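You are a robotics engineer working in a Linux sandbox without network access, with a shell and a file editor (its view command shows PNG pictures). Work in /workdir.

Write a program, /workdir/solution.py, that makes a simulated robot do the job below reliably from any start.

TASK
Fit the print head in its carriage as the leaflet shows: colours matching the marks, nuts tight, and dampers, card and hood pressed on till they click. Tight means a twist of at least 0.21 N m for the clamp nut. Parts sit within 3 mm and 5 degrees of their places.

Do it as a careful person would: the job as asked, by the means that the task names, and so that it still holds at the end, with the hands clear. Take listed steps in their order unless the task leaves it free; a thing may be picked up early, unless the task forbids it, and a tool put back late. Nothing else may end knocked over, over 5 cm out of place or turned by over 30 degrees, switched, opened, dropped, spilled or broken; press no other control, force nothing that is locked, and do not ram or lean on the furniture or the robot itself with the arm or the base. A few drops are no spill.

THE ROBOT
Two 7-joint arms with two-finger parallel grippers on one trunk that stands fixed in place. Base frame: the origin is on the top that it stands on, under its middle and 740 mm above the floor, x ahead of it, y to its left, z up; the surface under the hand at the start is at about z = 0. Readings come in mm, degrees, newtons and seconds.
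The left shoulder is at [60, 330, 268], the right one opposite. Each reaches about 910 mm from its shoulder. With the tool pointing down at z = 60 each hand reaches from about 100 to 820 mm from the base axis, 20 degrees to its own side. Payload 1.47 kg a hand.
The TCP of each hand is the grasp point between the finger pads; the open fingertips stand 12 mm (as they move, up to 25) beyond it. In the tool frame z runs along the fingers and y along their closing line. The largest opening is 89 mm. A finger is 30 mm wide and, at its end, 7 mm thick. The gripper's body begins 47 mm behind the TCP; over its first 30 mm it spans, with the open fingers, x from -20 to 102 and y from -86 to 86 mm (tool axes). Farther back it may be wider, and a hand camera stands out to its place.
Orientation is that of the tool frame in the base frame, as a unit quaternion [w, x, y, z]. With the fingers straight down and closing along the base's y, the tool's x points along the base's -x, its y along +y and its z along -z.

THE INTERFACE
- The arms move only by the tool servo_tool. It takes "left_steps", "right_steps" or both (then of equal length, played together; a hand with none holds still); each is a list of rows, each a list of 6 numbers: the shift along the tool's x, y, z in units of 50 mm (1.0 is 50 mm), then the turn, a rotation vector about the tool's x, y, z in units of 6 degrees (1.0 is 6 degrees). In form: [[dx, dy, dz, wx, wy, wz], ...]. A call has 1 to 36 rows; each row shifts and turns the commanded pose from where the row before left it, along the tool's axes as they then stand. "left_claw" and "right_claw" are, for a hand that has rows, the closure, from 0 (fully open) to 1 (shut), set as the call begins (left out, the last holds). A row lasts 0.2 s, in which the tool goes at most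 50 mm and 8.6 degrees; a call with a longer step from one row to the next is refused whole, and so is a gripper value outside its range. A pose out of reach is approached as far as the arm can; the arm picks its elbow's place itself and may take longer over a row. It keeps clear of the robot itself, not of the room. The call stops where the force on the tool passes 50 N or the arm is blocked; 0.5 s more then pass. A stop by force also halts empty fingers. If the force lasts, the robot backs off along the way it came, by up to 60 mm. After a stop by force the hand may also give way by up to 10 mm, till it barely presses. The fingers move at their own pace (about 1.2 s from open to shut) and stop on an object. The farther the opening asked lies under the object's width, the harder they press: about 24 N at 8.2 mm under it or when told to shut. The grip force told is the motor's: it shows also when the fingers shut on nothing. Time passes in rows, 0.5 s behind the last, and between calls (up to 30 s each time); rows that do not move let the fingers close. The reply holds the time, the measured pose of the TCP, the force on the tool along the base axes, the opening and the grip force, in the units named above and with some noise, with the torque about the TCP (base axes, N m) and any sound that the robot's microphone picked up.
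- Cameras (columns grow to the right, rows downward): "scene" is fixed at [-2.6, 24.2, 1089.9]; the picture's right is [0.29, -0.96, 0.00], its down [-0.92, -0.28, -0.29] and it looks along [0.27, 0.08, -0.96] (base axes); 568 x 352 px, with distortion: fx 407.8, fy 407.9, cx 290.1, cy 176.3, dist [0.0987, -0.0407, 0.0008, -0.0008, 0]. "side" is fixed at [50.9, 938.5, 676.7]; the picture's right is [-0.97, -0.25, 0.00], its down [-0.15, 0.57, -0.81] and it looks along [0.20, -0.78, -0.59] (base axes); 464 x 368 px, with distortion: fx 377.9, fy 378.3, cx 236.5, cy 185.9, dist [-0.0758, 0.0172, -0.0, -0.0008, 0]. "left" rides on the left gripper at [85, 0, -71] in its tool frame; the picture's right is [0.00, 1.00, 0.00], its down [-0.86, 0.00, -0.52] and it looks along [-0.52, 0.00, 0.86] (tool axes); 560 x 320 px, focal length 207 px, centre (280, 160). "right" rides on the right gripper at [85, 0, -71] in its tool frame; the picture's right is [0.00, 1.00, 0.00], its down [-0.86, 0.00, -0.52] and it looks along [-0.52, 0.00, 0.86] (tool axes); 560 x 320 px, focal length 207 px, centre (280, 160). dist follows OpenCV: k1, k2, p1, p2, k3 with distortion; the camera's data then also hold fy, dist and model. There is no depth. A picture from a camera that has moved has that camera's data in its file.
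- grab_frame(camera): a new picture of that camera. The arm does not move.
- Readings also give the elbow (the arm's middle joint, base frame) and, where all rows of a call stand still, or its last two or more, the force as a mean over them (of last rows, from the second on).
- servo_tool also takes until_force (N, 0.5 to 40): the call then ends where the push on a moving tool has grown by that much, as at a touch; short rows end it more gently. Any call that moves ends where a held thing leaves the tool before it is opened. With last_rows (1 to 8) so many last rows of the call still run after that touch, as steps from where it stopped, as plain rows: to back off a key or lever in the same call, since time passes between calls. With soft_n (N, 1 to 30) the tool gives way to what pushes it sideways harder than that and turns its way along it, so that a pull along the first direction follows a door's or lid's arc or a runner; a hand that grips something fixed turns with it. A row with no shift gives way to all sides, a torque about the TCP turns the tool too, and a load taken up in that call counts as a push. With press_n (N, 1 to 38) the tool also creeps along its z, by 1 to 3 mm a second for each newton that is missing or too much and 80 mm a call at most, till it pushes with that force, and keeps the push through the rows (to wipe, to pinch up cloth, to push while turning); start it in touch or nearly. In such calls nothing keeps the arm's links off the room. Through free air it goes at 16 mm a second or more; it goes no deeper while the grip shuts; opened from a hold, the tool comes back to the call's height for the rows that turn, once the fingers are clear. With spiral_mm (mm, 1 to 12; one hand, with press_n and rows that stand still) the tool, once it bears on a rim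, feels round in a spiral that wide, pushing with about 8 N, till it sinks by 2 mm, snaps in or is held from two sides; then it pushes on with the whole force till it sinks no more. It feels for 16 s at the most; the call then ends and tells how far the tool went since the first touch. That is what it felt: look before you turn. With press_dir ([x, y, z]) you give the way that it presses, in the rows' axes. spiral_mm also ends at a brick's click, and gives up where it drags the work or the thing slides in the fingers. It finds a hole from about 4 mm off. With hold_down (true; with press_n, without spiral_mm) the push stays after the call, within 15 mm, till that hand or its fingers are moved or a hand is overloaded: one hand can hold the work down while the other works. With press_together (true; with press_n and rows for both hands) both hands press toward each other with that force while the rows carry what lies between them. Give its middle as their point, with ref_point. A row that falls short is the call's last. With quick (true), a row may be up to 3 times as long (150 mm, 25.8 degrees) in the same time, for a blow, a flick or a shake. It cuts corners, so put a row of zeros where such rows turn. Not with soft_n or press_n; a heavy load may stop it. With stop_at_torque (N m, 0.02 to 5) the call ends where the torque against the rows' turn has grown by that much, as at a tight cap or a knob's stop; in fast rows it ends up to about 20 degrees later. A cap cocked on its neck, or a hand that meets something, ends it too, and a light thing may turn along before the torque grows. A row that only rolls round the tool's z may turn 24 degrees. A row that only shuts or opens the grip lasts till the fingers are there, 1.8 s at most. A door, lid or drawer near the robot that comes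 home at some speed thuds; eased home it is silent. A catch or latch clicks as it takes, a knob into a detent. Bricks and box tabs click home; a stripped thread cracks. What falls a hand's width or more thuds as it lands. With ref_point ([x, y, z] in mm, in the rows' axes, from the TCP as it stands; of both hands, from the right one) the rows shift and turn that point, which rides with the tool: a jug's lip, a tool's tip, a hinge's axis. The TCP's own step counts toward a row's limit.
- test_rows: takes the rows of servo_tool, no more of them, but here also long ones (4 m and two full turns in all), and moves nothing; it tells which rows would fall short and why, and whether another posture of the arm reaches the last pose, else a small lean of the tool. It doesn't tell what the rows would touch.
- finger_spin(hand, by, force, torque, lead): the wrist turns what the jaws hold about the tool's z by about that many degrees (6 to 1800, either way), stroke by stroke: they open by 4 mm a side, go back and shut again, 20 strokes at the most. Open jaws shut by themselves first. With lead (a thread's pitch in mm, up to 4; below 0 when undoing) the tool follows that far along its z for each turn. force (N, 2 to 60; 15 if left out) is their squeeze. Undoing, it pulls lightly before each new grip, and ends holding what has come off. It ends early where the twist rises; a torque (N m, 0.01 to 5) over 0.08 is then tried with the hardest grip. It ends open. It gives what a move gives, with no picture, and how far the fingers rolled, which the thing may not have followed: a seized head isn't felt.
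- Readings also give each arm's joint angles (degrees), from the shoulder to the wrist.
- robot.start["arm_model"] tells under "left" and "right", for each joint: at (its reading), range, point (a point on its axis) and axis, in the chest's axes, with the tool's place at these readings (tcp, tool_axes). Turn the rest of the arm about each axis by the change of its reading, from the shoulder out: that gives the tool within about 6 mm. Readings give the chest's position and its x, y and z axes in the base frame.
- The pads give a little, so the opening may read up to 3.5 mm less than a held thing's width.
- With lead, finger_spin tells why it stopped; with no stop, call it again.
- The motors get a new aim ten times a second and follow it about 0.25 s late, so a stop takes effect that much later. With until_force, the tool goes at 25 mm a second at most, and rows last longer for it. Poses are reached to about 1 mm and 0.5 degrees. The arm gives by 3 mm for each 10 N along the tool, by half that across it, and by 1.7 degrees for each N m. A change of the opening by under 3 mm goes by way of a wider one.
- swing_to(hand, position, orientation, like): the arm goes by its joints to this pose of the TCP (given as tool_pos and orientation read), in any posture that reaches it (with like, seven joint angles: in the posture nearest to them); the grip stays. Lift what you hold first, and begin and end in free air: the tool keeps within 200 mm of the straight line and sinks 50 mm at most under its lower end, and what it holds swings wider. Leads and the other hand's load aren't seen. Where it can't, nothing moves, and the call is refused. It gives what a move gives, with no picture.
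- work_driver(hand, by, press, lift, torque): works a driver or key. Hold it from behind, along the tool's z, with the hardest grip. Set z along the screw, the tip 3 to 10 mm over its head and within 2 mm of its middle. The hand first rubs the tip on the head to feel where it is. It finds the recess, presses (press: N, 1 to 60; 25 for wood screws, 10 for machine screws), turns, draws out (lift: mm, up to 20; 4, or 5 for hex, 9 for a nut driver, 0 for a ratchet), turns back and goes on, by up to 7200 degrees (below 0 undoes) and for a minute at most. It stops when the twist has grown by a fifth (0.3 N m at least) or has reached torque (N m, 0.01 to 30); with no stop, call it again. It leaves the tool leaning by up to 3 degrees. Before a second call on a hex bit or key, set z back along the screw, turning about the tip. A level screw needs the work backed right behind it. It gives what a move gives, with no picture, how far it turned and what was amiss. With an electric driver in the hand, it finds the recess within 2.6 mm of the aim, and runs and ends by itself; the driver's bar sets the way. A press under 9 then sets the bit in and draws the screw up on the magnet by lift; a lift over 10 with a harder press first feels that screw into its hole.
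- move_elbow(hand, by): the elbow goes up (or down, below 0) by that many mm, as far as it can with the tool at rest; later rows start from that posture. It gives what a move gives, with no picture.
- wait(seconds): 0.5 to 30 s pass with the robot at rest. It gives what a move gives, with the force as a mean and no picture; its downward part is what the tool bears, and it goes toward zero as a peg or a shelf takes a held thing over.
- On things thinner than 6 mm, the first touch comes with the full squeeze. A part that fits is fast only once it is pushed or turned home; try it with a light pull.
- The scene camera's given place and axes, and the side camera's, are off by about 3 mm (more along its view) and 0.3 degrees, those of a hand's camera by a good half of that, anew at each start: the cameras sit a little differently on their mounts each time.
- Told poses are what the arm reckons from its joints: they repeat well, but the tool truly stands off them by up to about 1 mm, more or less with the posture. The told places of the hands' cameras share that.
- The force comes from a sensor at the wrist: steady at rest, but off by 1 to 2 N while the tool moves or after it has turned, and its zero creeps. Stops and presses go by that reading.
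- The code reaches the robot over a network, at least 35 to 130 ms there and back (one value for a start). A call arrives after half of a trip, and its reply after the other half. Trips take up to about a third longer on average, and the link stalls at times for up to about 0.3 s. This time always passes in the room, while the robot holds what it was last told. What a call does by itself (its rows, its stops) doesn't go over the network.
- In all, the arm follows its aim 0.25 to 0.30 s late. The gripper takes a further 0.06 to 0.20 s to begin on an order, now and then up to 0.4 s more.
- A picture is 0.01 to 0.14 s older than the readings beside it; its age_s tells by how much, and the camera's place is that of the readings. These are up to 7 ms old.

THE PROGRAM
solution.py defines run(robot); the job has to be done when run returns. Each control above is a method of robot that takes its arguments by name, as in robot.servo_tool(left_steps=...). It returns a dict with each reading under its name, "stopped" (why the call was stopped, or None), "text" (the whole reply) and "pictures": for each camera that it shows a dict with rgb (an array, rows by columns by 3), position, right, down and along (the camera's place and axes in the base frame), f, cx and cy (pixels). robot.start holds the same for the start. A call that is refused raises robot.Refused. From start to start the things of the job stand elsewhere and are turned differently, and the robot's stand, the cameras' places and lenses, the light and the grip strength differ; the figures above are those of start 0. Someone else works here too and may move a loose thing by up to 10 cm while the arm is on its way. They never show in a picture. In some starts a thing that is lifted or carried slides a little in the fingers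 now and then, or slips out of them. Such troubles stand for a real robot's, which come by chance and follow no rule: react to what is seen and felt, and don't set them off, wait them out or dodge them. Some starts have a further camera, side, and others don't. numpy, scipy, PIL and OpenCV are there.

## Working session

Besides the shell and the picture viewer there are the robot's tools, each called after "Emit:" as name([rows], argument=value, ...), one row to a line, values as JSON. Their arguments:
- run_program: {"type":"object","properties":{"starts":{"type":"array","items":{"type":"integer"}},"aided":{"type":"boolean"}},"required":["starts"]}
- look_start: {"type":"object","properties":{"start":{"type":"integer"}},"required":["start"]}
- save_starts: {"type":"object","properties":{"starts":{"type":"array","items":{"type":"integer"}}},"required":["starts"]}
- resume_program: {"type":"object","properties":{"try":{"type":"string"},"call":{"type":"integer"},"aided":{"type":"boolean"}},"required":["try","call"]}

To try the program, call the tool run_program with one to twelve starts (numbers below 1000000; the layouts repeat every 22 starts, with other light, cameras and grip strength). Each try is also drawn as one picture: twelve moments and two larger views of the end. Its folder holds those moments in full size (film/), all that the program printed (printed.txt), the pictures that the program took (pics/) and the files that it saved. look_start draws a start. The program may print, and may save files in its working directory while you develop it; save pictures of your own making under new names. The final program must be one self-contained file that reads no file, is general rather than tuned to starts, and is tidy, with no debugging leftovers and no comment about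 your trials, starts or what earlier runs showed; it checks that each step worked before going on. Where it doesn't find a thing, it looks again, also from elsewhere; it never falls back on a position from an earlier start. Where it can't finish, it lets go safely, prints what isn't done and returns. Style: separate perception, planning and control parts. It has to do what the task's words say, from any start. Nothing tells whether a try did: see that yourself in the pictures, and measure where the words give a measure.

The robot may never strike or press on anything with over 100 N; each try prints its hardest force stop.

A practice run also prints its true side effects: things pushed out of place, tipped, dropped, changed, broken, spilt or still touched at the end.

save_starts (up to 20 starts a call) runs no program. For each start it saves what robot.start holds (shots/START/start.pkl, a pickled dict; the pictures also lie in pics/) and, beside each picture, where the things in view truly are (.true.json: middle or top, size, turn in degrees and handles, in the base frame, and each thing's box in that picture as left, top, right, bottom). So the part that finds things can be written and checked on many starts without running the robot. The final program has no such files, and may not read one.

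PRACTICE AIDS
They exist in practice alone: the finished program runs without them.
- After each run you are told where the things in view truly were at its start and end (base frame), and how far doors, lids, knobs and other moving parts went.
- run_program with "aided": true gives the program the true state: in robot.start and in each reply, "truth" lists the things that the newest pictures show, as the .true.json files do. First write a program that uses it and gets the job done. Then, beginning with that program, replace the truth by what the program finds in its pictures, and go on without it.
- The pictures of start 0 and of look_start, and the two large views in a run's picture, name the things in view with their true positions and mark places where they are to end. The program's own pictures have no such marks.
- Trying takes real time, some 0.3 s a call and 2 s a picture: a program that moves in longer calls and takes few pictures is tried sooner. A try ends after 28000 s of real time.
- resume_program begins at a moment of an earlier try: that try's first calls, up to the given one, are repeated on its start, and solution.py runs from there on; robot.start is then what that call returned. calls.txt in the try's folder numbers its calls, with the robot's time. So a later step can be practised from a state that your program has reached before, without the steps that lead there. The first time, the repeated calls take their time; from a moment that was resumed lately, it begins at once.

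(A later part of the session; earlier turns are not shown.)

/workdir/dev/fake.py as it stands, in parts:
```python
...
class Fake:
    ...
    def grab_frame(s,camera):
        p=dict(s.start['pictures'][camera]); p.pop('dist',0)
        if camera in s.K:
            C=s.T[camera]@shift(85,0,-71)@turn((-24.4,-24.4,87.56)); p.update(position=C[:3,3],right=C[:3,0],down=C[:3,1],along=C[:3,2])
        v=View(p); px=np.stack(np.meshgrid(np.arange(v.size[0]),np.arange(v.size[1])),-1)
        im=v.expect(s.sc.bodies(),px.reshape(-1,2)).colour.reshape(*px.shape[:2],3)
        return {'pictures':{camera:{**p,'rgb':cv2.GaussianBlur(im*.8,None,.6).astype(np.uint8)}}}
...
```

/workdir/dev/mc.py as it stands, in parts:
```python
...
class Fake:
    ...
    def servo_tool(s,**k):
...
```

Emit:
run_program(starts=[34652,35775,36898,38021,39144,40267,41390,42513,43636,44759,45887])

```text
start 34652: the program ran to its end; ended at 1035 s after 451 calls; force stops 0; side effects: none; picture: runs/025_start34652/film.png
truly, at the start (base frame, mm): print head middle [132.0, -135.0, 17.0], turned 57.0 degrees; clamp frame middle [181.0, 143.0, 7.0], turned -112.0 degrees; clamp nut middle [763.0, -354.0, 10.0], turned 156.0 degrees; clamp nut middle [323.0, -286.0, 10.0], turned -114.0 degrees; black damper middle [515.0, -286.0, 20.0], turned 136.0 degrees; cyan damper middle [471.0, -111.0, 20.0], turned 38.0 degrees; magenta damper middle [540.0, -310.0, 7.0], turned 46.0 degrees; yellow damper middle [563.0, -295.0, 20.0], turned 46.0 degrees; white damper middle [576.0, -387.0, 15.0], turned 117.0 degrees; driver card middle [549.0, -171.0, 23.0], turned 38.0 degrees; damper hood middle [350.0, 93.0, 19.0], turned -143.0 degrees; peg board middle [530.0, -429.0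, 8.0], turned -63.0 degrees; print head leaflet middle [658.0, -22.0, 133.0], turned -44.0 degrees
truly, at the end (base frame, mm): print head middle [368.0, -169.0, 33.0], turned -45.0 degrees; clamp frame middle [368.0, -169.0, 47.0], turned -45.0 degrees; clamp nut middle [428.0, -230.0, 58.0], turned 60.0 degrees; clamp nut middle [308.0, -109.0, 58.0], turned -137.0 degrees; black damper middle [337.0, -138.0, 60.0], turned 135.0 degrees; cyan damper middle [352.0, -154.0, 60.0], turned 136.0 degrees; magenta damper middle [368.0, -169.0, 60.0], turned -45.0 degrees; yellow damper middle [383.0, -185.0, 60.0], turned 135.0 degrees; white damper middle [399.0, -200.0, 60.0], turned -45.0 degrees; driver card middle [409.0, -128.0, 39.0], turned -45.0 degrees; damper hood middle [368.0, -169.0, 67.0], turned 135.0 degrees
All parts are fitted.

start 35775: the program ran to its end; ended at 1074 s after 505 calls; force stops 0; side effects: none; picture: runs/025_start35775/film.png
truly, at the start (base frame, mm): print head middle [269.0, 504.0, 17.0], turned 62.0 degrees; clamp frame middle [194.0, 291.0, 7.0], turned 61.0 degrees; clamp nut middle [473.0, 272.0, 10.0], turned 31.0 degrees; clamp nut middle [164.0, 93.0, 10.0], turned -79.0 degrees; black damper middle [227.0, 63.0, 20.0], turned -134.0 degrees; cyan damper middle [489.0, 193.0, 20.0], turned 12.0 degrees; magenta damper middle [248.0, 141.0, 20.0], turned 14.0 degrees; yellow damper middle [283.0, 45.0, 20.0], turned -72.0 degrees; white damper middle [456.0, 39.0, 20.0], turned -102.0 degrees; driver card middle [271.0, -212.0, 23.0], turned 51.0 degrees; damper hood middle [498.0, 420.0, 19.0], turned 123.0 degrees; print head leaflet middle [636.0, 121.0, 133.0], turned -91.0 degrees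; peg board middle [365.0, -55.0, 8.0], turned -90.0 degrees
truly, at the end (base frame, mm): print head middle [340.0, 220.0, 33.0], turned -90.0 degrees; clamp frame middle [340.0, 221.0, 47.0], turned 90.0 degrees; clamp nut middle [340.0, 135.0, 58.0], turned -52.0 degrees; clamp nut middle [340.0, 305.0, 58.0], turned -62.0 degrees; black damper middle [340.0, 264.0, 60.0], turned -90.0 degrees; cyan damper middle [340.0, 242.0, 60.0], turned 90.0 degrees; magenta damper middle [340.0, 220.0, 60.0], turned 91.0 degrees; yellow damper middle [340.0, 198.0, 60.0], turned -90.0 degrees; white damper middle [340.0, 176.0, 60.0], turned -91.0 degrees; driver card middle [398.0, 220.0, 39.0], turned 91.0 degrees; damper hood middle [340.0, 221.0, 67.0], turned 90.0 degrees; peg board middle [365.0, -55.0, 8.0], turned -90.0 degrees
Trying again: the fingers missed the nut 1.
Trying again: the cyan has left the fingers.
Trying again: a swing was stopped: stopped (right hand): the held thing left the tool; the commanded pose is now the measured one.
All parts are fitted.

start 36898: the program ran to its end; ended at 947 s after 403 calls; force stops 0; side effects: none; picture: runs/025_start36898/film.png
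truly, at the start (base frame, mm): print head middle [193.0, 406.0, 17.0], turned 148.0 degrees; clamp frame middle [338.0, 469.0, 7.0], turned -108.0 degrees; clamp nut middle [277.0, -181.0, 10.0], turned -139.0 degrees; clamp nut middle [439.0, 0.0, 10.0], turned -19.0 degrees; black damper middle [382.0, 80.0, 20.0], turned 71.0 degrees; cyan damper middle [179.0, 175.0, 20.0], turned -84.0 degrees; magenta damper middle [194.0, 35.0, 20.0], turned 75.0 degrees; yellow damper middle [469.0, 202.0, 20.0], turned 124.0 degrees; white damper middle [469.0, 63.0, 20.0], turned 169.0 degrees; driver card middle [480.0, -78.0, 23.0], turned -115.0 degrees; damper hood middle [542.0, 428.0, 19.0], turned -169.0 degrees; print head leaflet middle [629.0, 53.0, 133.0], turned -91.0 degrees; peg board middle [365.0, -55.0, 8.0], turned -90.0 degrees
truly, at the end (base frame, mm): print head middle [340.0, 220.0, 33.0], turned -90.0 degrees; clamp frame middle [340.0, 220.0, 47.0], turned -90.0 degrees; clamp nut middle [340.0, 135.0, 58.0], turned -132.0 degrees; clamp nut middle [340.0, 305.0, 58.0], turned -25.0 degrees; black damper middle [340.0, 264.0, 60.0], turned 90.0 degrees; cyan damper middle [340.0, 242.0, 60.0], turned -90.0 degrees; magenta damper middle [340.0, 220.0, 60.0], turned 90.0 degrees; yellow damper middle [340.0, 198.0, 60.0], turned 90.0 degrees; white damper middle [340.0, 176.0, 60.0], turned -90.0 degrees; driver card middle [398.0, 220.0, 40.0], turned -90.0 degrees; damper hood middle [340.0, 220.0, 67.0], turned 90.0 degrees; peg board middle [365.0, -55.0, 8.0], turned -90.0 degrees
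All parts are fitted.

start 38021: the program ran to its end; ended at 1427 s after 628 calls; force stops 0; side effects: none; picture: runs/025_start38021/film.png
truly, at the start (base frame, mm): print head middle [107.0, -50.0, 17.0], turned 54.0 degrees; clamp frame middle [251.0, 42.0, 7.0], turned -56.0 degrees; clamp nut middle [296.0, -321.0, 10.0], turned 135.0 degrees; clamp nut middle [605.0, -229.0, 10.0], turned 102.0 degrees; black damper middle [353.0, -294.0, 20.0], turned 46.0 degrees; cyan damper middle [516.0, -164.0, 20.0], turned 62.0 degrees; magenta damper middle [710.0, -301.0, 20.0], turned 30.0 degrees; yellow damper middle [570.0, -177.0, 20.0], turned 170.0 degrees; white damper middle [365.0, -418.0, 20.0], turned 138.0 degrees; driver card middle [272.0, -257.0, 23.0], turned -115.0 degrees; damper hood middle [183.0, -236.0, 19.0], turned -151.0 degrees; print head leaflet middle [676.0, -56.0, 133.0], turned -45.0 degrees
truly, at the end (base frame, mm): print head middle [368.0, -169.0, 33.0], turned -45.0 degrees; clamp frame middle [369.0, -170.0, 47.0], turned -45.0 degrees; clamp nut middle [308.0, -109.0, 58.0], turned -170.0 degrees; clamp nut middle [428.0, -230.0, 58.0], turned 115.0 degrees; black damper middle [336.0, -138.0, 60.0], turned 135.0 degrees; cyan damper middle [352.0, -154.0, 60.0], turned 135.0 degrees; magenta damper middle [368.0, -169.0, 60.0], turned 134.0 degrees; yellow damper middle [383.0, -185.0, 60.0], turned 135.0 degrees; white damper middle [399.0, -201.0, 60.0], turned 135.0 degrees; driver card middle [409.0, -128.0, 40.0], turned -45.0 degrees; damper hood middle [369.0, -170.0, 67.0], turned 135.0 degrees; peg board middle [580.0, -346.0, 8.0], turned -45.0 degrees
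Trying again: the head is not where it was.
Trying again: the head has left the fingers.
Trying again: the head is not where it was.
Trying again: the head is not where it was.
Trying again: the fingers met something on the way to the head.
Trying again: the fingers missed the head.
All parts are fitted.

start 39144: the program ran to its end; ended at 955 s after 433 calls; force stops 0; side effects: none; picture: runs/025_start39144/film.png
truly, at the start (base frame, mm): print head middle [282.0, 357.0, 17.0], turned 53.0 degrees; clamp frame middle [543.0, 387.0, 7.0], turned -130.0 degrees; clamp nut middle [396.0, 105.0, 10.0], turned 93.0 degrees; clamp nut middle [137.0, 212.0, 10.0], turned 69.0 degrees; black damper middle [270.0, -150.0, 20.0], turned -123.0 degrees; cyan damper middle [183.0, -83.0, 20.0], turned -96.0 degrees; magenta damper middle [59.0, -149.0, 20.0], turned -61.0 degrees; yellow damper middle [211.0, 284.0, 20.0], turned 14.0 degrees; white damper middle [328.0, 20.0, 20.0], turned 154.0 degrees; driver card middle [258.0, -20.0, 23.0], turned -152.0 degrees; damper hood middle [653.0, 318.0, 19.0], turned 53.0 degrees; print head leaflet middle [521.0, 13.0, 133.0], turned -131.0 degrees; peg board middle [148.0, -14.0, 8.0], turned -135.0 degrees
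truly, at the end (base frame, mm): print head middle [325.0, 199.0, 33.0], turned -135.0 degrees; clamp frame middle [326.0, 198.0, 47.0], turned -135.0 degrees; clamp nut middle [265.0, 138.0, 58.0], turned 54.0 degrees; clamp nut middle [385.0, 258.0, 58.0], turned 93.0 degrees; black damper middle [356.0, 230.0, 60.0], turned -135.0 degrees; cyan damper middle [341.0, 214.0, 60.0], turned -135.0 degrees; magenta damper middle [325.0, 199.0, 60.0], turned 45.0 degrees; yellow damper middle [310.0, 183.0, 60.0], turned 45.0 degrees; white damper middle [294.0, 167.0, 60.0], turned -135.0 degrees; driver card middle [366.0, 157.0, 40.0], turned -135.0 degrees; damper hood middle [326.0, 198.0, 67.0], turned 45.0 degrees; peg board middle [148.0, -14.0, 8.0], turned -135.0 degrees; print head leaflet middle [521.0, 13.0, 133.0], turned -131.0 degrees
Trying again: the head is crooked in the fingers.
All parts are fitted.

start 40267: the program ran to its end; ended at 993 s after 430 calls; force stops 0; side effects: none; picture: runs/025_start40267/film.png
truly, at the start (base frame, mm): print head middle [220.0, 384.0, 17.0], turned 53.0 degrees; clamp frame middle [255.0, 622.0, 7.0], turned 112.0 degrees; clamp nut middle [213.0, 247.0, 10.0], turned 111.0 degrees; clamp nut middle [233.0, 193.0, 10.0], turned 25.0 degrees; black damper middle [230.0, 61.0, 20.0], turned 167.0 degrees; cyan damper middle [453.0, 379.0, 20.0], turned 116.0 degrees; magenta damper middle [511.0, -211.0, 20.0], turned 97.0 degrees; yellow damper middle [453.0, 95.0, 7.0], turned 161.0 degrees; white damper middle [485.0, 75.0, 20.0], turned -103.0 degrees; driver card middle [181.0, 100.0, 23.0], turned -128.0 degrees; damper hood middle [468.0, 481.0, 19.0], turned -60.0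 degrees; peg board middle [365.0, -55.0, 8.0], turned -90.0 degrees; print head leaflet middle [638.0, 96.0, 133.0], turned -86.0 degrees
truly, at the end (base frame, mm): print head middle [340.0, 220.0, 33.0], turned -90.0 degrees; clamp frame middle [341.0, 221.0, 47.0], turned 90.0 degrees; clamp nut middle [340.0, 305.0, 58.0], turned 74.0 degrees; clamp nut middle [340.0, 135.0, 58.0], turned 14.0 degrees; black damper middle [340.0, 264.0, 60.0], turned 91.0 degrees; cyan damper middle [340.0, 242.0, 60.0], turned 90.0 degrees; magenta damper middle [340.0, 220.0, 60.0], turned 90.0 degrees; yellow damper middle [340.0, 198.0, 60.0], turned 90.0 degrees; white damper middle [340.0, 176.0, 60.0], turned -90.0 degrees; driver card middle [398.0, 220.0, 40.0], turned -90.0 degrees; damper hood middle [341.0, 221.0, 67.0], turned -90.0 degrees
All parts are fitted.

start 41390: the program ran to its end; ended at 1119 s after 503 calls; force stops 0; side effects: none; picture: runs/025_start41390/film.png
truly, at the start (base frame, mm): print head middle [404.0, 511.0, 17.0], turned -82.0 degrees; clamp frame middle [526.0, 413.0, 7.0], turned -111.0 degrees; clamp nut middle [191.0, 217.0, 10.0], turned 103.0 degrees; clamp nut middle [194.0, 300.0, 10.0], turned -49.0 degrees; black damper middle [159.0, 114.0, 20.0], turned -129.0 degrees; cyan damper middle [89.0, 17.0, 20.0], turned 95.0 degrees; magenta damper middle [233.0, 87.0, 10.0], turned 45.0 degrees; yellow damper middle [174.0, -143.0, 20.0], turned -102.0 degrees; white damper middle [155.0, 256.0, 20.0], turned 90.0 degrees; driver card middle [263.0, -18.0, 23.0], turned 51.0 degrees; damper hood middle [611.0, 269.0, 19.0], turned -65.0 degrees; print head leaflet middle [472.0, -55.0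, 133.0], turned -144.0 degrees; peg board middle [148.0, -14.0, 8.0], turned -135.0 degrees
truly, at the end (base frame, mm): print head middle [325.0, 199.0, 33.0], turned -135.0 degrees; clamp frame middle [326.0, 198.0, 47.0], turned -135.0 degrees; clamp nut middle [385.0, 258.0, 58.0], turned 37.0 degrees; clamp nut middle [265.0, 138.0, 58.0], turned 4.0 degrees; black damper middle [357.0, 230.0, 60.0], turned -135.0 degrees; cyan damper middle [341.0, 214.0, 60.0], turned 45.0 degrees; magenta damper middle [325.0, 199.0, 60.0], turned -135.0 degrees; yellow damper middle [310.0, 183.0, 60.0], turned -136.0 degrees; white damper middle [294.0, 167.0, 60.0], turned -135.0 degrees; driver card middle [366.0, 157.0, 39.0], turned 45.0 degrees; damper hood middle [326.0, 198.0, 67.0], turned -135.0 degrees; print head leaflet middle [472.0, -55.0, 133.0], turned -144.0 degrees; peg board middle [148.0, -14.0, 8.0], turned -135.0 degrees
Trying again: the head is not where it was.
Trying again: the cyan has left the fingers.
All parts are fitted.

start 42513: the program ran to its end; ended at 919 s after 379 calls; force stops 0; side effects: none; picture: runs/025_start42513/film.png
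truly, at the start (base frame, mm): print head middle [156.0, 207.0, 17.0], turned 114.0 degrees; clamp frame middle [269.0, 473.0, 7.0], turned -17.0 degrees; clamp nut middle [443.0, 6.0, 10.0], turned 33.0 degrees; clamp nut middle [250.0, 184.0, 10.0], turned 99.0 degrees; black damper middle [241.0, 92.0, 20.0], turned -57.0 degrees; cyan damper middle [450.0, 313.0, 20.0], turned -160.0 degrees; magenta damper middle [445.0, -107.0, 20.0], turned 69.0 degrees; yellow damper middle [182.0, 25.0, 20.0], turned 55.0 degrees; white damper middle [491.0, 242.0, 20.0], turned 105.0 degrees; driver card middle [505.0, -171.0, 23.0], turned 68.0 degrees; damper hood middle [512.0, 459.0, 19.0], turned -23.0 degrees; print head leaflet middle [638.0, 70.0, 133.0], turned -89.0 degrees; peg board middle [365.0, -55.0, 8.0], turned -90.0 degrees
truly, at the end (base frame, mm): print head middle [340.0, 220.0, 33.0], turned -90.0 degrees; clamp frame middle [340.0, 219.0, 47.0], turned -90.0 degrees; clamp nut middle [340.0, 305.0, 58.0], turned 21.0 degrees; clamp nut middle [340.0, 135.0, 58.0], turned 74.0 degrees; black damper middle [340.0, 264.0, 60.0], turned -90.0 degrees; cyan damper middle [340.0, 242.0, 60.0], turned -90.0 degrees; magenta damper middle [340.0, 220.0, 60.0], turned 90.0 degrees; yellow damper middle [340.0, 198.0, 60.0], turned -90.0 degrees; white damper middle [340.0, 176.0, 60.0], turned 90.0 degrees; driver card middle [398.0, 220.0, 39.0], turned 90.0 degrees; damper hood middle [340.0, 219.0, 67.0], turned -90.0 degrees; peg board middle [365.0, -55.0, 8.0], turned -90.0 degrees
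All parts are fitted.

start 43636: the program ran to its end; ended at 1118 s after 488 calls; force stops 0; side effects: none; picture: runs/025_start43636/film.png
truly, at the start (base frame, mm): print head middle [195.0, 382.0, 17.0], turned -154.0 degrees; clamp frame middle [352.0, 478.0, 7.0], turned -84.0 degrees; clamp nut middle [504.0, -84.0, 10.0], turned 121.0 degrees; clamp nut middle [184.0, 218.0, 10.0], turned -91.0 degrees; black damper middle [152.0, 89.0, 20.0], turned -50.0 degrees; cyan damper middle [136.0, 164.0, 20.0], turned 143.0 degrees; magenta damper middle [162.0, -128.0, 20.0], turned 32.0 degrees; yellow damper middle [463.0, 94.0, 20.0], turned -18.0 degrees; white damper middle [483.0, 249.0, 20.0], turned 100.0 degrees; driver card middle [476.0, -163.0, 23.0], turned -47.0 degrees; damper hood middle [517.0, 518.0, 19.0], turned -140.0 degrees; print head leaflet middle [658.0, 101.0, 133.0], turned -92.0 degrees; peg board middle [365.0, -55.0, 8.0], turned -90.0 degrees
truly, at the end (base frame, mm): print head middle [340.0, 220.0, 33.0], turned -90.0 degrees; clamp frame middle [341.0, 220.0, 47.0], turned -90.0 degrees; clamp nut middle [340.0, 305.0, 58.0], turned 29.0 degrees; clamp nut middle [340.0, 135.0, 58.0], turned -112.0 degrees; black damper middle [340.0, 264.0, 60.0], turned -90.0 degrees; cyan damper middle [340.0, 242.0, 60.0], turned 90.0 degrees; magenta damper middle [340.0, 220.0, 60.0], turned -90.0 degrees; yellow damper middle [340.0, 198.0, 60.0], turned -90.0 degrees; white damper middle [340.0, 177.0, 61.0], turned 90.0 degrees; driver card middle [398.0, 220.0, 39.0], turned -90.0 degrees; damper hood middle [341.0, 220.0, 67.0], turned 90.0 degrees; peg board middle [365.0, -55.0, 8.0], turned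 -90.0 degrees
Trying again: something is in the way of the head.
Trying again: the head is crooked in the fingers.
Trying again: a swing was stopped: stopped (left hand): the held thing left the tool; the commanded pose is now the measured one.
All parts are fitted.

start 44759: the program ran to its end; ended at 981 s after 408 calls; force stops 0; side effects: none; picture: runs/025_start44759/film.png
truly, at the start (base frame, mm): print head middle [365.0, 289.0, 17.0], turned -12.0 degrees; clamp frame middle [173.0, 217.0, 7.0], turned 93.0 degrees; clamp nut middle [405.0, 17.0, 10.0], turned 127.0 degrees; clamp nut middle [379.0, -33.0, 10.0], turned -135.0 degrees; black damper middle [217.0, -117.0, 20.0], turned 40.0 degrees; cyan damper middle [169.0, 25.0, 20.0], turned -126.0 degrees; magenta damper middle [351.0, -82.0, 20.0], turned 154.0 degrees; yellow damper middle [95.0, 123.0, 20.0], turned -23.0 degrees; white damper middle [108.0, -2.0, 20.0], turned -142.0 degrees; driver card middle [-53.0, -118.0, 23.0], turned 116.0 degrees; damper hood middle [556.0, 198.0, 19.0], turned 61.0 degrees; print head leaflet middle [502.0, -133.0, 133.0], turned -139.0 degrees; peg board middle [149.0, -85.0, 8.0], turned -135.0 degrees
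truly, at the end (base frame, mm): print head middle [325.0, 128.0, 33.0], turned -135.0 degrees; clamp frame middle [325.0, 128.0, 47.0], turned 45.0 degrees; clamp nut middle [385.0, 187.0, 58.0], turned 142.0 degrees; clamp nut middle [265.0, 67.0, 58.0], turned -163.0 degrees; black damper middle [356.0, 159.0, 60.0], turned 45.0 degrees; cyan damper middle [341.0, 143.0, 60.0], turned -135.0 degrees; magenta damper middle [325.0, 128.0, 60.0], turned -135.0 degrees; yellow damper middle [310.0, 112.0, 60.0], turned 45.0 degrees; white damper middle [294.0, 96.0, 60.0], turned -135.0 degrees; driver card middle [366.0, 87.0, 40.0], turned -135.0 degrees; damper hood middle [325.0, 128.0, 67.0], turned 45.0 degrees; print head leaflet middle [502.0, -133.0, 133.0], turned -139.0 degrees; peg board middle [149.0, -85.0, 8.0], turned -135.0 degrees
All parts are fitted.

start 45887: the program ran to its end; ended at 865 s after 378 calls; force stops 0; side effects: none; picture: runs/025_start45887/film.png
truly, at the start (base frame, mm): print head middle [332.0, 413.0, 17.0], turned -125.0 degrees; clamp frame middle [515.0, 365.0, 7.0], turned -139.0 degrees; clamp nut middle [178.0, -154.0, 10.0], turned -133.0 degrees; clamp nut middle [238.0, -76.0, 10.0], turned -138.0 degrees; black damper middle [170.0, 271.0, 20.0], turned 159.0 degrees; cyan damper middle [504.0, 189.0, 20.0], turned -58.0 degrees; magenta damper middle [189.0, 44.0, 30.0], turned 171.0 degrees; yellow damper middle [306.0, 305.0, 20.0], turned 125.0 degrees; white damper middle [468.0, 164.0, 20.0], turned -149.0 degrees; driver card middle [31.0, 140.0, 23.0], turned -105.0 degrees; damper hood middle [610.0, 246.0, 19.0], turned 112.0 degrees; print head leaflet middle [503.0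, -45.0, 133.0], turned -130.0 degrees
truly, at the end (base frame, mm): print head middle [325.0, 198.0, 33.0], turned -135.0 degrees; clamp frame middle [326.0, 198.0, 47.0], turned -135.0 degrees; clamp nut middle [265.0, 138.0, 58.0], turned -152.0 degrees; clamp nut middle [385.0, 258.0, 58.0], turned -154.0 degrees; black damper middle [356.0, 229.0, 60.0], turned -135.0 degrees; cyan damper middle [340.0, 213.0, 60.0], turned -135.0 degrees; magenta damper middle [325.0, 198.0, 60.0], turned -135.0 degrees; yellow damper middle [309.0, 182.0, 60.0], turned 45.0 degrees; white damper middle [294.0, 167.0, 60.0], turned -135.0 degrees; driver card middle [366.0, 157.0, 40.0], turned -135.0 degrees; damper hood middle [326.0, 198.0, 67.0], turned 45.0 degrees; print head leaflet middle [503.0, -45.0, 133.0], turned -130.0 degrees; peg board middle [115.0, -31.0, 8.0], turned -129.0 degrees
All parts are fitted.
```

```bash
cd /workdir && python -c "print(45887%22, 43636%22)"; tail -130 runs/025_start43636/calls.txt | awk '{printf "%s %s %s | ", $1,$2,$4} END{print ""}'; ls runs/025_start43636/pics | grep png | tail -45 | tr '\n' ' '; echo; grep -n "CLICK_FORCES\|NUT_TORQUE\|^GIVE\|^SEATS" -A0 solution.py; grep -n "^SEATS" -A12 solution.py; grep -n "pops\|clicks" solution.py; cat dev/trace.py; ls shots | tr '\n' ' '
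```

```text
17 10
359 919.5 grab_frame | 360 922.2 swing_to | 361 923.3 wait | 362 923.4 grab_frame | 363 925.3 swing_to | 364 926.4 wait | 365 926.5 grab_frame | 366 931.7 servo_tool | 367 934.7 swing_to | 368 935.8 wait | 369 935.9 grab_frame | 370 936.0 test_rows | 371 939.2 servo_tool | 372 940.7 servo_tool | 373 941.8 wait | 374 941.9 grab_frame | 375 945.0 servo_tool | 376 947.4 swing_to | 377 948.5 wait | 378 948.5 grab_frame | 379 951.4 servo_tool | 380 952.5 wait | 381 952.6 grab_frame | 382 954.4 servo_tool | 383 956.9 servo_tool | 384 958.1 servo_tool | 385 961.4 servo_tool | 386 962.5 wait | 387 962.5 grab_frame | 388 964.3 swing_to | 389 965.9 servo_tool | 390 967.0 wait | 391 967.1 grab_frame | 392 969.7 swing_to | 393 970.8 wait | 394 970.8 grab_frame | 395 974.4 servo_tool | 396 977.3 swing_to | 397 978.4 wait | 398 978.5 grab_frame | 399 978.7 test_rows | 400 981.9 servo_tool | 401 983.3 servo_tool | 402 984.4 wait | 403 984.5 grab_frame | 404 987.6 servo_tool | 405 989.0 swing_to | 406 990.1 wait | 407 990.2 grab_frame | 408 993.1 servo_tool | 409 994.2 wait | 410 994.2 grab_frame | 411 995.8 servo_tool | 412 998.0 servo_tool | 413 999.7 servo_tool | 414 1001.8 servo_tool | 415 1005.0 servo_tool | 416 1006.0 servo_tool | 417 1007.2 servo_tool | 418 1010.4 servo_tool | 419 1011.5 wait | 420 1011.6 grab_frame | 421 1013.8 swing_to | 422 1015.5 swing_to | 423 1017.4 swing_to | 424 1019.0 servo_tool | 425 1020.1 wait | 426 1020.2 grab_frame | 427 1022.8 swing_to | 428 1023.9 wait | 429 1024.0 grab_frame | 430 1026.3 servo_tool | 431 1030.4 swing_to | 432 1031.5 wait | 433 1031.5 grab_frame | 434 1031.7 test_rows | 435 1034.9 servo_tool | 436 1036.4 servo_tool | 437 1037.5 wait | 438 1037.6 grab_frame | 439 1040.7 servo_tool | 440 1043.1 swing_to | 441 1044.2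 wait | 442 1044.3 grab_frame | 443 1047.1 servo_tool | 444 1048.2 wait | 445 1048.3 grab_frame | 446 1050.0 servo_tool | 447 1051.7 servo_tool | 448 1057.0 servo_tool | 449 1058.3 servo_tool | 450 1059.5 servo_tool | 451 1062.6 servo_tool | 452 1063.7 wait | 453 1063.8 grab_frame | 454 1065.6 swing_to | 455 1068.0 swing_to | 456 1069.3 swing_to | 457 1071.7 swing_to | 458 1074.0 swing_to | 459 1075.4 servo_tool | 460 1076.5 wait | 461 1076.6 grab_frame | 462 1079.2 swing_to | 463 1080.3 wait | 464 1080.3 grab_frame | 465 1082.4 servo_tool | 466 1084.7 swing_to | 467 1085.7 wait | 468 1085.8 grab_frame | 469 1086.0 test_rows | 470 1089.2 servo_tool | 471 1091.2 servo_tool | 472 1092.3 wait | 473 1092.4 grab_frame | 474 1095.6 servo_tool | 475 1098.2 swing_to | 476 1099.3 wait | 477 1099.4 grab_frame | 478 1103.1 servo_tool | 479 1104.2 wait | 480 1104.2 grab_frame | 481 1106.6 servo_tool | 482 1108.5 servo_tool | 483 1109.8 servo_tool | 484 1113.0 servo_tool | 485 1114.0 wait | 486 1114.1 grab_frame | 487 1116.6 swing_to | 488 1118.3 swing_to | 
335_right.png 338_right.png 343_right.png 348_right.png 352_right.png 355_right.png 361_right.png 368_left.png 371_left.png 376_left.png 381_left.png 388_left.png 391_left.png 394_left.png 395_scene.png 398_left.png 401_left.png 404_left.png 407_left.png 411_left.png 416_left.png 420_left.png 423_left.png 430_left.png 434_left.png 437_left.png 441_left.png 446_left.png 450_left.png 453_left.png 464_left.png 470_right.png 473_right.png 477_right.png 482_right.png 486_right.png 489_right.png 498_right.png 506_left.png 509_left.png 513_left.png 518_left.png 522_left.png 525_left.png 531_left.png 
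352:SEATS = {
--
1968:NUT_TORQUE, THREAD_PITCH = 0.3, 1.0
1969:CLICK_FORCES = (12, 20, 30)
1970:GIVE = 0.8  # The arm gives by less than so many mm for each newton.
--
1987:        arm.glide(shift(z=-GIVE * CLICK_FORCES[0]) @ arm.aim, CLICK_FORCES[0], 1.5)
--
2148:            if "rose to the torque" in self.arm.spin(by=1800, force=20, torque=NUT_TORQUE, lead=THREAD_PITCH)["text"]:
--
2154:        for force in CLICK_FORCES:
352:SEATS = {
353-    "head": Seat(shift(z=16), 9, 2), "frame": Seat(shift(z=40), 15, 2),
354-    "nut 1": Seat(shift(-STUD_X, 0, 48), 7, 9), "nut 2": Seat(shift(STUD_X, 0, 48), 7, 9),
355-    **{ink: Seat(shift(INK_X[ink], 0, 40), 9, 5.5) for ink in INKS},
356-    "card": Seat(shift(0, 58, 16), 7, 4.5), "hood": Seat(shift(z=48), 5, 3.5),
357-}
358-
359-
360-def kind_of(name):
361-    return name.rstrip(" 12")
362-
363-
364-def symmetries_of(name):
4:way are planned; the part is lowered onto its seat by touch, and screwed tight or pressed till it clicks. A part that
1796:    """The link to the robot, with its newest readings. A catch clicks as it takes, and pops as it lets go."""
1801:        self.clicks = self.pops = 0
1810:        self.clicks += "click" in heard or "snap" in heard
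1811:        self.pops += "pop" in heard
1999:        self.held, self.clicks_before, self.pops_before = None, self.arm.rig.clicks, self.arm.rig.pops
2030:        return self.arm.rig.clicks > self.clicks_before
2138:            if self.name == "hood" and self.arm.rig.pops > self.pops_before:
2278:            name, pops = self.undone()[0], self.rig.pops
2288:            if self.rig.pops > pops:


# ---- development tracing (not part of the final program) ----
import pickle as _pk, time as _tm, traceback as _tb, io as _io
np.set_printoptions(precision=1,suppress=True,linewidth=200)
def yaw_of(p): return heading_of(p[:,0])
_LOG=[]; _DEPTH=[0]; _ECHO=[False]
def _say(*a):
    s=' '*_DEPTH[0]+' '.join(str(x) for x in a); _LOG.append(s)
    if _ECHO[0]: print(s)
def _v(a,n=1): return '('+','.join(f'{x:.{n}f}' for x in np.ravel(a))+')'
def _f(x):
    if isinstance(x,Finding): return f'{_f(x.body)} L{x.likeness:.2f} S{x.support:.2f} M{merit_of(x):.2f}'
    if isinstance(x,Body): return f'{_v(middle_of(x))}y{yaw_of(x.pose):.1f}t{tilt_of(x.pose):.1f}'
    if isinstance(x,Plan): return f'plan[{x.name} {x.arm.name} c{x.cost:.1f} lean{lean_of(x.pick.tool):.0f}/{lean_of(x.put.tool):.0f} g{_v(place_of(x.grasp.pose))} op{x.pick.opening:.0f}/{x.put.opening:.0f}]'
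    if isinstance(x,np.ndarray): return _v(place_of(x))+_v(turn_of(turn(Z*-round(yaw_of(x)/90)*90)@x@(turn(X*180) if x[2,2]<0 else np.eye(4)))) if x.shape==(4,4) else _v(x) if x.size<8 else '~'
    if isinstance(x,Arm): return x.name
    if type(x) is tuple: return ' '.join(_f(e) for e in x)
    return str(x) if x is None or isinstance(x,(str,bool,np.bool_)) else f'{x:.2f}' if isinstance(x,(int,float,np.floating)) else ''
def _wrap(owner,name,enter=False,args=True):
    fn=owner.get(name) if isinstance(owner,dict) else getattr(owner,name,None)
    if fn is None: return
    def w(*a,**k):
        head=name+' '+(' '.join(_f(x) for x in a if isinstance(x,str)) if args else ''); t=_tm.process_time()
        if enter: _say('>',head); _DEPTH[0]+=1
        try: r=fn(*a,**k)
        except Exception as e:
            if not getattr(e,'_told',0): e._told=1; _say('!!',name,type(e).__name__,e)
            raise
        finally: _DEPTH[0]-=enter
        t=_tm.process_time()-t
        if not enter or r is not None: _say('=',head,_f(r),f'[{t:.0f}s]' if t>2 else '')
        return r
    owner.__setitem__(name,w) if isinstance(owner,dict) else setattr(owner,name,w)
for _n in 'survey search locate advance secure'.split(): _wrap(Job,_n,True)
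for _n in 'take set_down insert finish'.split(): _wrap(Carry,_n,True)
for _n in 'line_up tighten click_home bring'.split(): _wrap(Carry,_n)
for _n in 'next_move'.split(): _wrap(Planner,_n)
for _n in 'carriage_in follow slid sits'.split(): _wrap(Eyes,_n)
_mv=Carry.move
def _move(s,*a,**k):
    r=_mv(s,*a,**k); _LOG[-1]+=f' H={s.height:.1f} held{_f(s.held)}'; return r
Carry.move=_move
_tr=Pilot.travel
def _travel(s,*a,**k):
    try: _tr(s,*a,**k)
    except Mishap as e: e._told=1; _say('!! travel',e); raise
Pilot.travel=_travel
for _n in 'find_anywhere examine judged calibrate'.split(): _wrap(globals(),_n)
_T=[0,{}]
class _Rec:
    def __init__(s,robot): _T[1].update(robot.start); s.r=robot; s.start=robot.start; s.Refused=robot.Refused; s.calls=[]
    def __getattr__(s,name):
        def call(**k):
            n=len(s.calls)+1; cpu=_tm.process_time()-_T[0]
            try: r=getattr(s.r,name)(**k)
            except s.Refused as e: s.calls.append((name,k,str(e))); _say(f'#{n}',name,'REFUSED',e); raise
            s.calls.append((name,k,r)); h=k.get('hand') or ('left' if 'left_steps' in k else 'right')
            if name=='swing_to' and not r['stopped']:
                ex=r['clock']-_T[1]['clock']-min(cpu,30)-.8-np.abs(np.subtract(r[h+'_joint angles'],_T[1][h+'_joint angles'])).max()/50
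                if ex>.45: _say(f'SLOW {ex:.1f} cpu {cpu:.1f} #{n}')
            _T[1].update(r); _T[0]=_tm.process_time()
            if name=='wait' and 'sound' not in r['text']: pass
            elif name=='grab_frame': _say(f'#{n} pic',k['camera'])
            elif name=='test_rows': 'every row' in r['text'] or _say(f'#{n} test',r['text'][:200])
            else:
                ex=[l.replace('the force on the tool changed by as much as was asked','TOUCH').replace("; the commanded pose now lies on the row's line, as far along as the tool got",'').replace('the commanded pose is now the measured one','cm') for l in r['text'].split('\n') if l and not l.startswith(('left_','right_','chest','clock','left joints','right joints'))]
                o={a:round(b,2) for a,b in k.items() if isinstance(b,(int,float))}
                _say(f"#{n} {name[:5]} {h[0]} {o or ''} t{r['clock']:.0f} p{_v(r[h+'_tool_pos'])} F{_v(r[h+'_ft_force'])} op{r[h+'_opening']}",('q'+_v(r[h+'_joint angles'],0)+(' OFF'+_v(k['like'],0) if np.abs(np.subtract(k['like'],r[h+'_joint angles'])).max()>8 else '')) if name=='swing_to' else '',*ex)
            return r
        return call
_run=run
def run(robot):
    rec=_Rec(robot); t=_tm.time()
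    try: _run(rec)
    except BaseException as e:
        _say(_tb.format_exc()); print('EXC',repr(e)[:150])
    print('heard','|'.join(r['heard'] for _,_,r in rec.calls if isinstance(r,dict) and r.get('heard')))
    print('mishaps',sum('!!' in l for l in _LOG),'real',round(_tm.time()-t),'cpu',round(_tm.process_time()))
    open('trace.txt','w').write('\n'.join(_LOG)+'\n'); _pk.dump((robot.start,rec.calls),open('rec.pkl','wb'))
0 1 10 11 12 13 14 15 16 17 18 19 2 20 21 22 23 24 25 26 27 28 29 3 31 32 33 34 35 37 38 39 4 5 6 7 8 9 
```

```bash
cd /workdir && for d in shots/*; do s=$(basename $d); if [ $((s%22)) = 17 ]; then echo $d; grep -h -o '"peg board".\{0,160\}' $d/pics/*.true.json; python - <<E
import json,glob
for f in glob.glob("$d/pics/*.true.json"):
    j=json.load(open(f))
    j=j if isinstance(j,list) else j.get("things",j)
    for t in j:
        if "peg" in str(t): print(f,t)
E
fi; done
```

```text
shots/17
shots/39
```

View /workdir/runs/025_start45887/film.png

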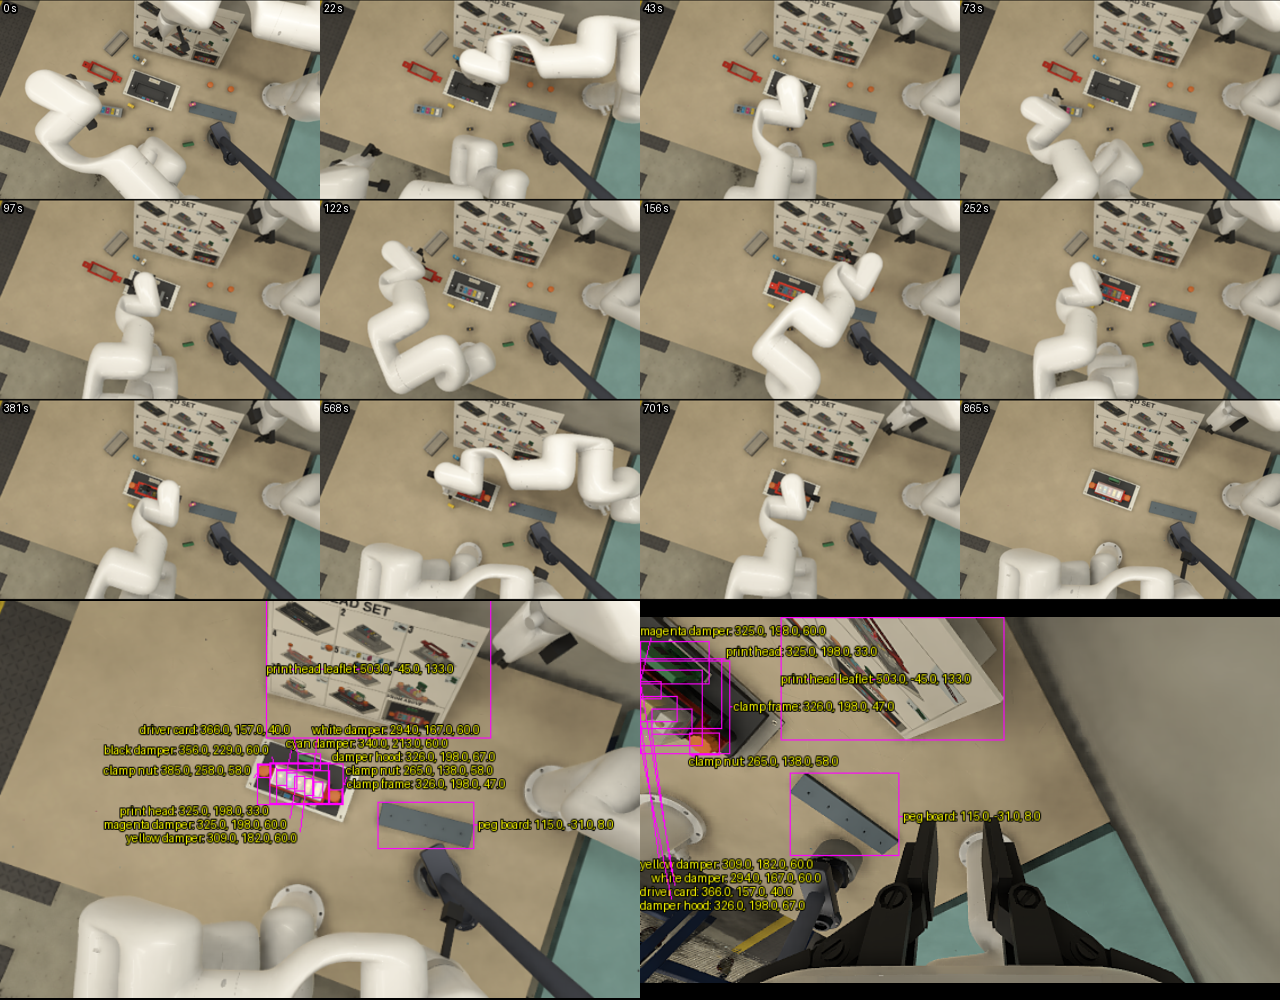

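```bash
cd /workdir && cp solution.py dev/final_025.py && sed -n 1790,2020p solution.py && cat > solution.py <<'E'
import numpy as np
def show(tag, r):
    ex=[l for l in r['text'].split('\n') if l and not l.startswith(('left_','right_','chest','clock'))]
    print(tag, r['left_tool_pos'], r['left_orientation'], r['left_ft_force'], r['left_moment'], r['left_opening'], ex)
def truth(robot):
    r=robot.grab_frame(camera='left')
    for t in r.get('truth',[]):
        if 'white' in str(t) or 'yellow' in str(t) or "'print head'" in str(t): print('   ',t)
def run(robot):
    show('start',robot.start); truth(robot)
    for i in range(8):
        show('pull',robot.servo_tool(left_steps=[[0,0,-1/50,0,0,0],[0]*6,[0]*6,[0]*6]))
    truth(robot)
E
```

```text
class Mishap(Exception):
    """Something did not go as planned; the step may be tried again."""


class Rig:
    """The link to the robot, with its newest readings. A catch clicks as it takes, and pops as it lets go."""

    def __init__(self, robot):
        self.robot, self.readings, self.cameras = robot, dict(robot.start), list(robot.start["pictures"])
        self.arms = [Arm(self, name) for name in ("left", "right")]
        self.clicks = self.pops = 0

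    def call(self, control, **arguments):
        try:
            reply = getattr(self.robot, control)(**arguments)
        except self.robot.Refused as refusal:
            raise Mishap(f"{control} was refused: {refusal}") from None
        self.readings.update(reply)
        heard = str(reply.get("heard"))
        self.clicks += "click" in heard or "snap" in heard
        self.pops += "pop" in heard
        return reply

    def picture(self, camera):
        """A new picture. A hand's camera is placed by its tool, once that has come to rest."""
        place = {}
        for arm in self.arms:
            if arm.name == camera:
                self.call("wait", seconds=0.5)
                place["position"] = apply(arm.tool, CAMERA_PLACE)
        return {**self.call("grab_frame", camera=camera)["pictures"][camera], **place}

    def bodies(self):
        return [*POLE, *(body for arm in self.arms for body in arm.linkage.bodies(arm.posture, arm.opening))]


class Arm:
    """One arm's readings and plain moves. `aim` is the tool pose that it was last sent to."""

    def __init__(self, rig, name):
        self.rig, self.name = rig, name
        self.linkage = Linkage(rig.readings["arm_model"][name], rig.readings["chest position"])
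        self.aim = self.tool

    def reading(self, what):
        return np.array(self.rig.readings[f"{self.name}_{what}"], float)

    @property
    def tool(self):
        pose = shift(*self.reading("tool_pos"))
        pose[:3, :3] = Rotation.from_quat(np.roll(self.reading("orientation"), -1)).as_matrix()
        return pose

    @property
    def posture(self):
        return self.reading("joint angles")

    @property
    def opening(self):
        return float(np.clip(self.reading("opening"), 0, WIDEST))

    def _rows_to(self, target, step):
        way, rotation = place_of(target) - place_of(self.aim), turn_of(inverse(self.aim) @ target)
        count = min(36, max(1, math.ceil(norm(way) / step), math.ceil(norm(rotation) / 3)))
        poses = [shift(*way * k / count) @ self.aim @ turn(rotation * k / count) for k in range(count + 1)]
        changes = [inverse(before) @ after for before, after in itertools.pairwise(poses)]
        return {f"{self.name}_steps": [np.r_[place_of(each) / 50, turn_of(each) / 6].tolist() for each in changes]}

    def _still_row(self):
        return {f"{self.name}_steps": [[0.0] * 6]}

    def reaches(self, target):
        return "fall short" not in self.rig.call("test_rows", **self._rows_to(target, 20))["text"]

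    def glide(self, target, force=TOUCH, step=5.0):
        """Goes straight to a tool pose, by so many mm a row, or till it meets this force."""
        reply = self.rig.call("servo_tool", **self._rows_to(target, step), until_force=force)
        way, rest = unit(place_of(target) - place_of(self.aim) + 1e-9), place_of(target) - place_of(self.tool)
        if not reply["stopped"] and norm(rest) < 5:
            self.aim = target
        elif "row's line" in reply["text"] and norm(turn_of(inverse(self.aim) @ target)) < 0.5:
            self.aim = shift(*-way * (way @ rest)) @ target
        else:
            self.aim = self.tool
        return reply

    def feel_round(self, radius):
        """Presses lightly straight down and feels round in a spiral for the way in."""
        down = -self.aim[2, :3]
        self.rig.call("servo_tool", **self._still_row(), press_n=8, spiral_mm=radius, press_dir=down.tolist())
        self.aim = self.tool

    def open_to(self, opening):
        closure = float(np.clip(1 - opening / WIDEST, 0, 1))
        self.rig.call("servo_tool", **self._still_row(), **{f"{self.name}_claw": closure})

    def swing(self, posture, halvings=3):
        """Goes by the joints to a posture. Where the tool would stray or tip much on the way, it goes in parts,
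        so that the robot needs no detour of its own."""
        start = self.posture
        first, halfway, target = (self.linkage.tool(each) for each in (start, (start + posture) / 2, posture))
        stray = place_of(halfway - (first + target) / 2)
        tip = angle_between(halfway[2, :3], first[2, :3] + target[2, :3])
        if not halvings or norm(stray) < 120 and stray[2] > -30 and tip < 15:
            try:
                reply = self.rig.call(
                    "swing_to", hand=self.name, position=place_of(target).tolist(), like=posture.tolist(),
                    orientation=np.roll(Rotation.from_matrix(target[:3, :3]).as_quat(), 1).tolist())
            except Mishap:
                if not halvings:
                    raise
            else:
                self.aim = self.tool if reply["stopped"] else target
                if reply["stopped"]:
                    raise Mishap(f"a swing was stopped: {reply['stopped']}")
                return
        self.swing((start + posture) / 2, halvings - 1)
        self.swing(posture, halvings - 1)

    def spin(self, **arguments):
        reply = self.rig.call("finger_spin", hand=self.name, **arguments)
        self.aim = self.tool
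        return reply


class Pilot:
    """Takes the arms about. One works at a time, while the other keeps out of its way."""

    def __init__(self, rig, planner):
        self.arms, self.planner, self.busy = rig.arms, planner, None

    def travel(self, arm, posture, name=None, load=None):
        """Goes to a posture, with the named part as a load whose pose is in the tool frame."""
        space = self.planner.space(arm, name)
        try:
            if not any(self._follow(arm, space.route(arm.posture, posture, arm.opening, load)) for _ in range(3)):
                raise Mishap("the arm does not keep to its way")
        except Mishap:
            self.planner.failures.append((arm, arm.linkage.tool(posture)))
            raise

    @staticmethod
    def _follow(arm, way):
        """Swings from posture to posture as long as the arm puts its elbow and wrist there; tells whether it did."""
        if way is None:
            raise Mishap("there is no free way")
        for stop in way:
            arm.swing(stop)
            if np.abs(np.subtract(arm.linkage.frames(stop), arm.linkage.frames(arm.posture))).max() > 40:
                return False
        return True

    def park(self, arm, posture):
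        """Where the other arm bars the way to the parking posture, that one draws back first."""
        if effort(posture, arm.posture) > 0.1:
            if self.planner.space(arm).route(arm.posture, posture, arm.opening) is None:
                other = self.planner.other(arm)
                self.travel(other, self.planner.retreat(other))
            self.travel(arm, posture)

    def take_turn(self, arm, parking):
        """This arm is to work next, with the other parked in this posture."""
        self.park(self.planner.other(arm), parking)
        self.busy = arm

    def make_way(self, arm, places):
        self.park(arm, self.planner.parkings(arm, places)[0])

    def arms_for(self, place):
        """The arms, the one that is handier for this place first."""
        def awkwardness(arm):
            reach = norm((place - arm.linkage.shoulder)[:2])
            return max(230 - reach, (reach - 520) / 2, 0) + (0 if arm is self.busy else 25)

        return sorted(self.arms, key=awkwardness)


NUT_TORQUE, THREAD_PITCH = 0.3, 1.0
CLICK_FORCES = (12, 20, 30)
GIVE = 0.8  # The arm gives by less than so many mm for each newton.


def press_on(name, pilot):
    """Presses on a fitted part with the shut fingertips, so that its catch takes again; tells whether it was there."""
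    way = pilot.planner.pressing(name, pilot.busy)
    if way is None:
        raise Mishap(f"there is no way to press the {name}")
    setup, visit = way
    arm = setup.arm
    pilot.take_turn(arm, setup.parking)
    pilot.travel(arm, visit.posture)
    if arm.opening > 1:
        arm.open_to(0)
    arm.glide(shift(z=-8) @ visit.tool, step=3)
    on_top = abs(place_of(arm.tool - visit.tool)[2]) < 7
    if on_top:
        arm.glide(shift(z=-GIVE * CLICK_FORCES[0]) @ arm.aim, CLICK_FORCES[0], 1.5)
    arm.glide(visit.above, BUMP)
    return on_top


class Carry:
    """Carries out one plan: takes a part, and fits it or sets it down. `held` is its pose in the tool frame."""

    def __init__(self, plan, pilot, eyes):
        self.plan, self.arm, self.name = plan, plan.arm, plan.name
        self.pilot, self.eyes, self.scene = pilot, eyes, eyes.scene
        self.shape, self.origin = self.scene.things[self.name]
        self.held, self.clicks_before, self.pops_before = None, self.arm.rig.clicks, self.arm.rig.pops

    def run(self):
        """Whatever happens, the hand ends empty and clear."""
        try:
            self.take()
            if self.scene.on_seat(self.name):
                self.finish()
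            elif self.scene.misfit(self.name, self.plan.target)[0] < 1:
                self.bring(self.plan.put)
                self.insert()
                self.finish()
            else:
                self.bring(self.plan.put)
                self.set_down(self.plan.target, self.plan.put)
        finally:
            self.put_back()

    @property
    def body(self):
        return Body(self.shape, self.arm.tool @ self.held)
```

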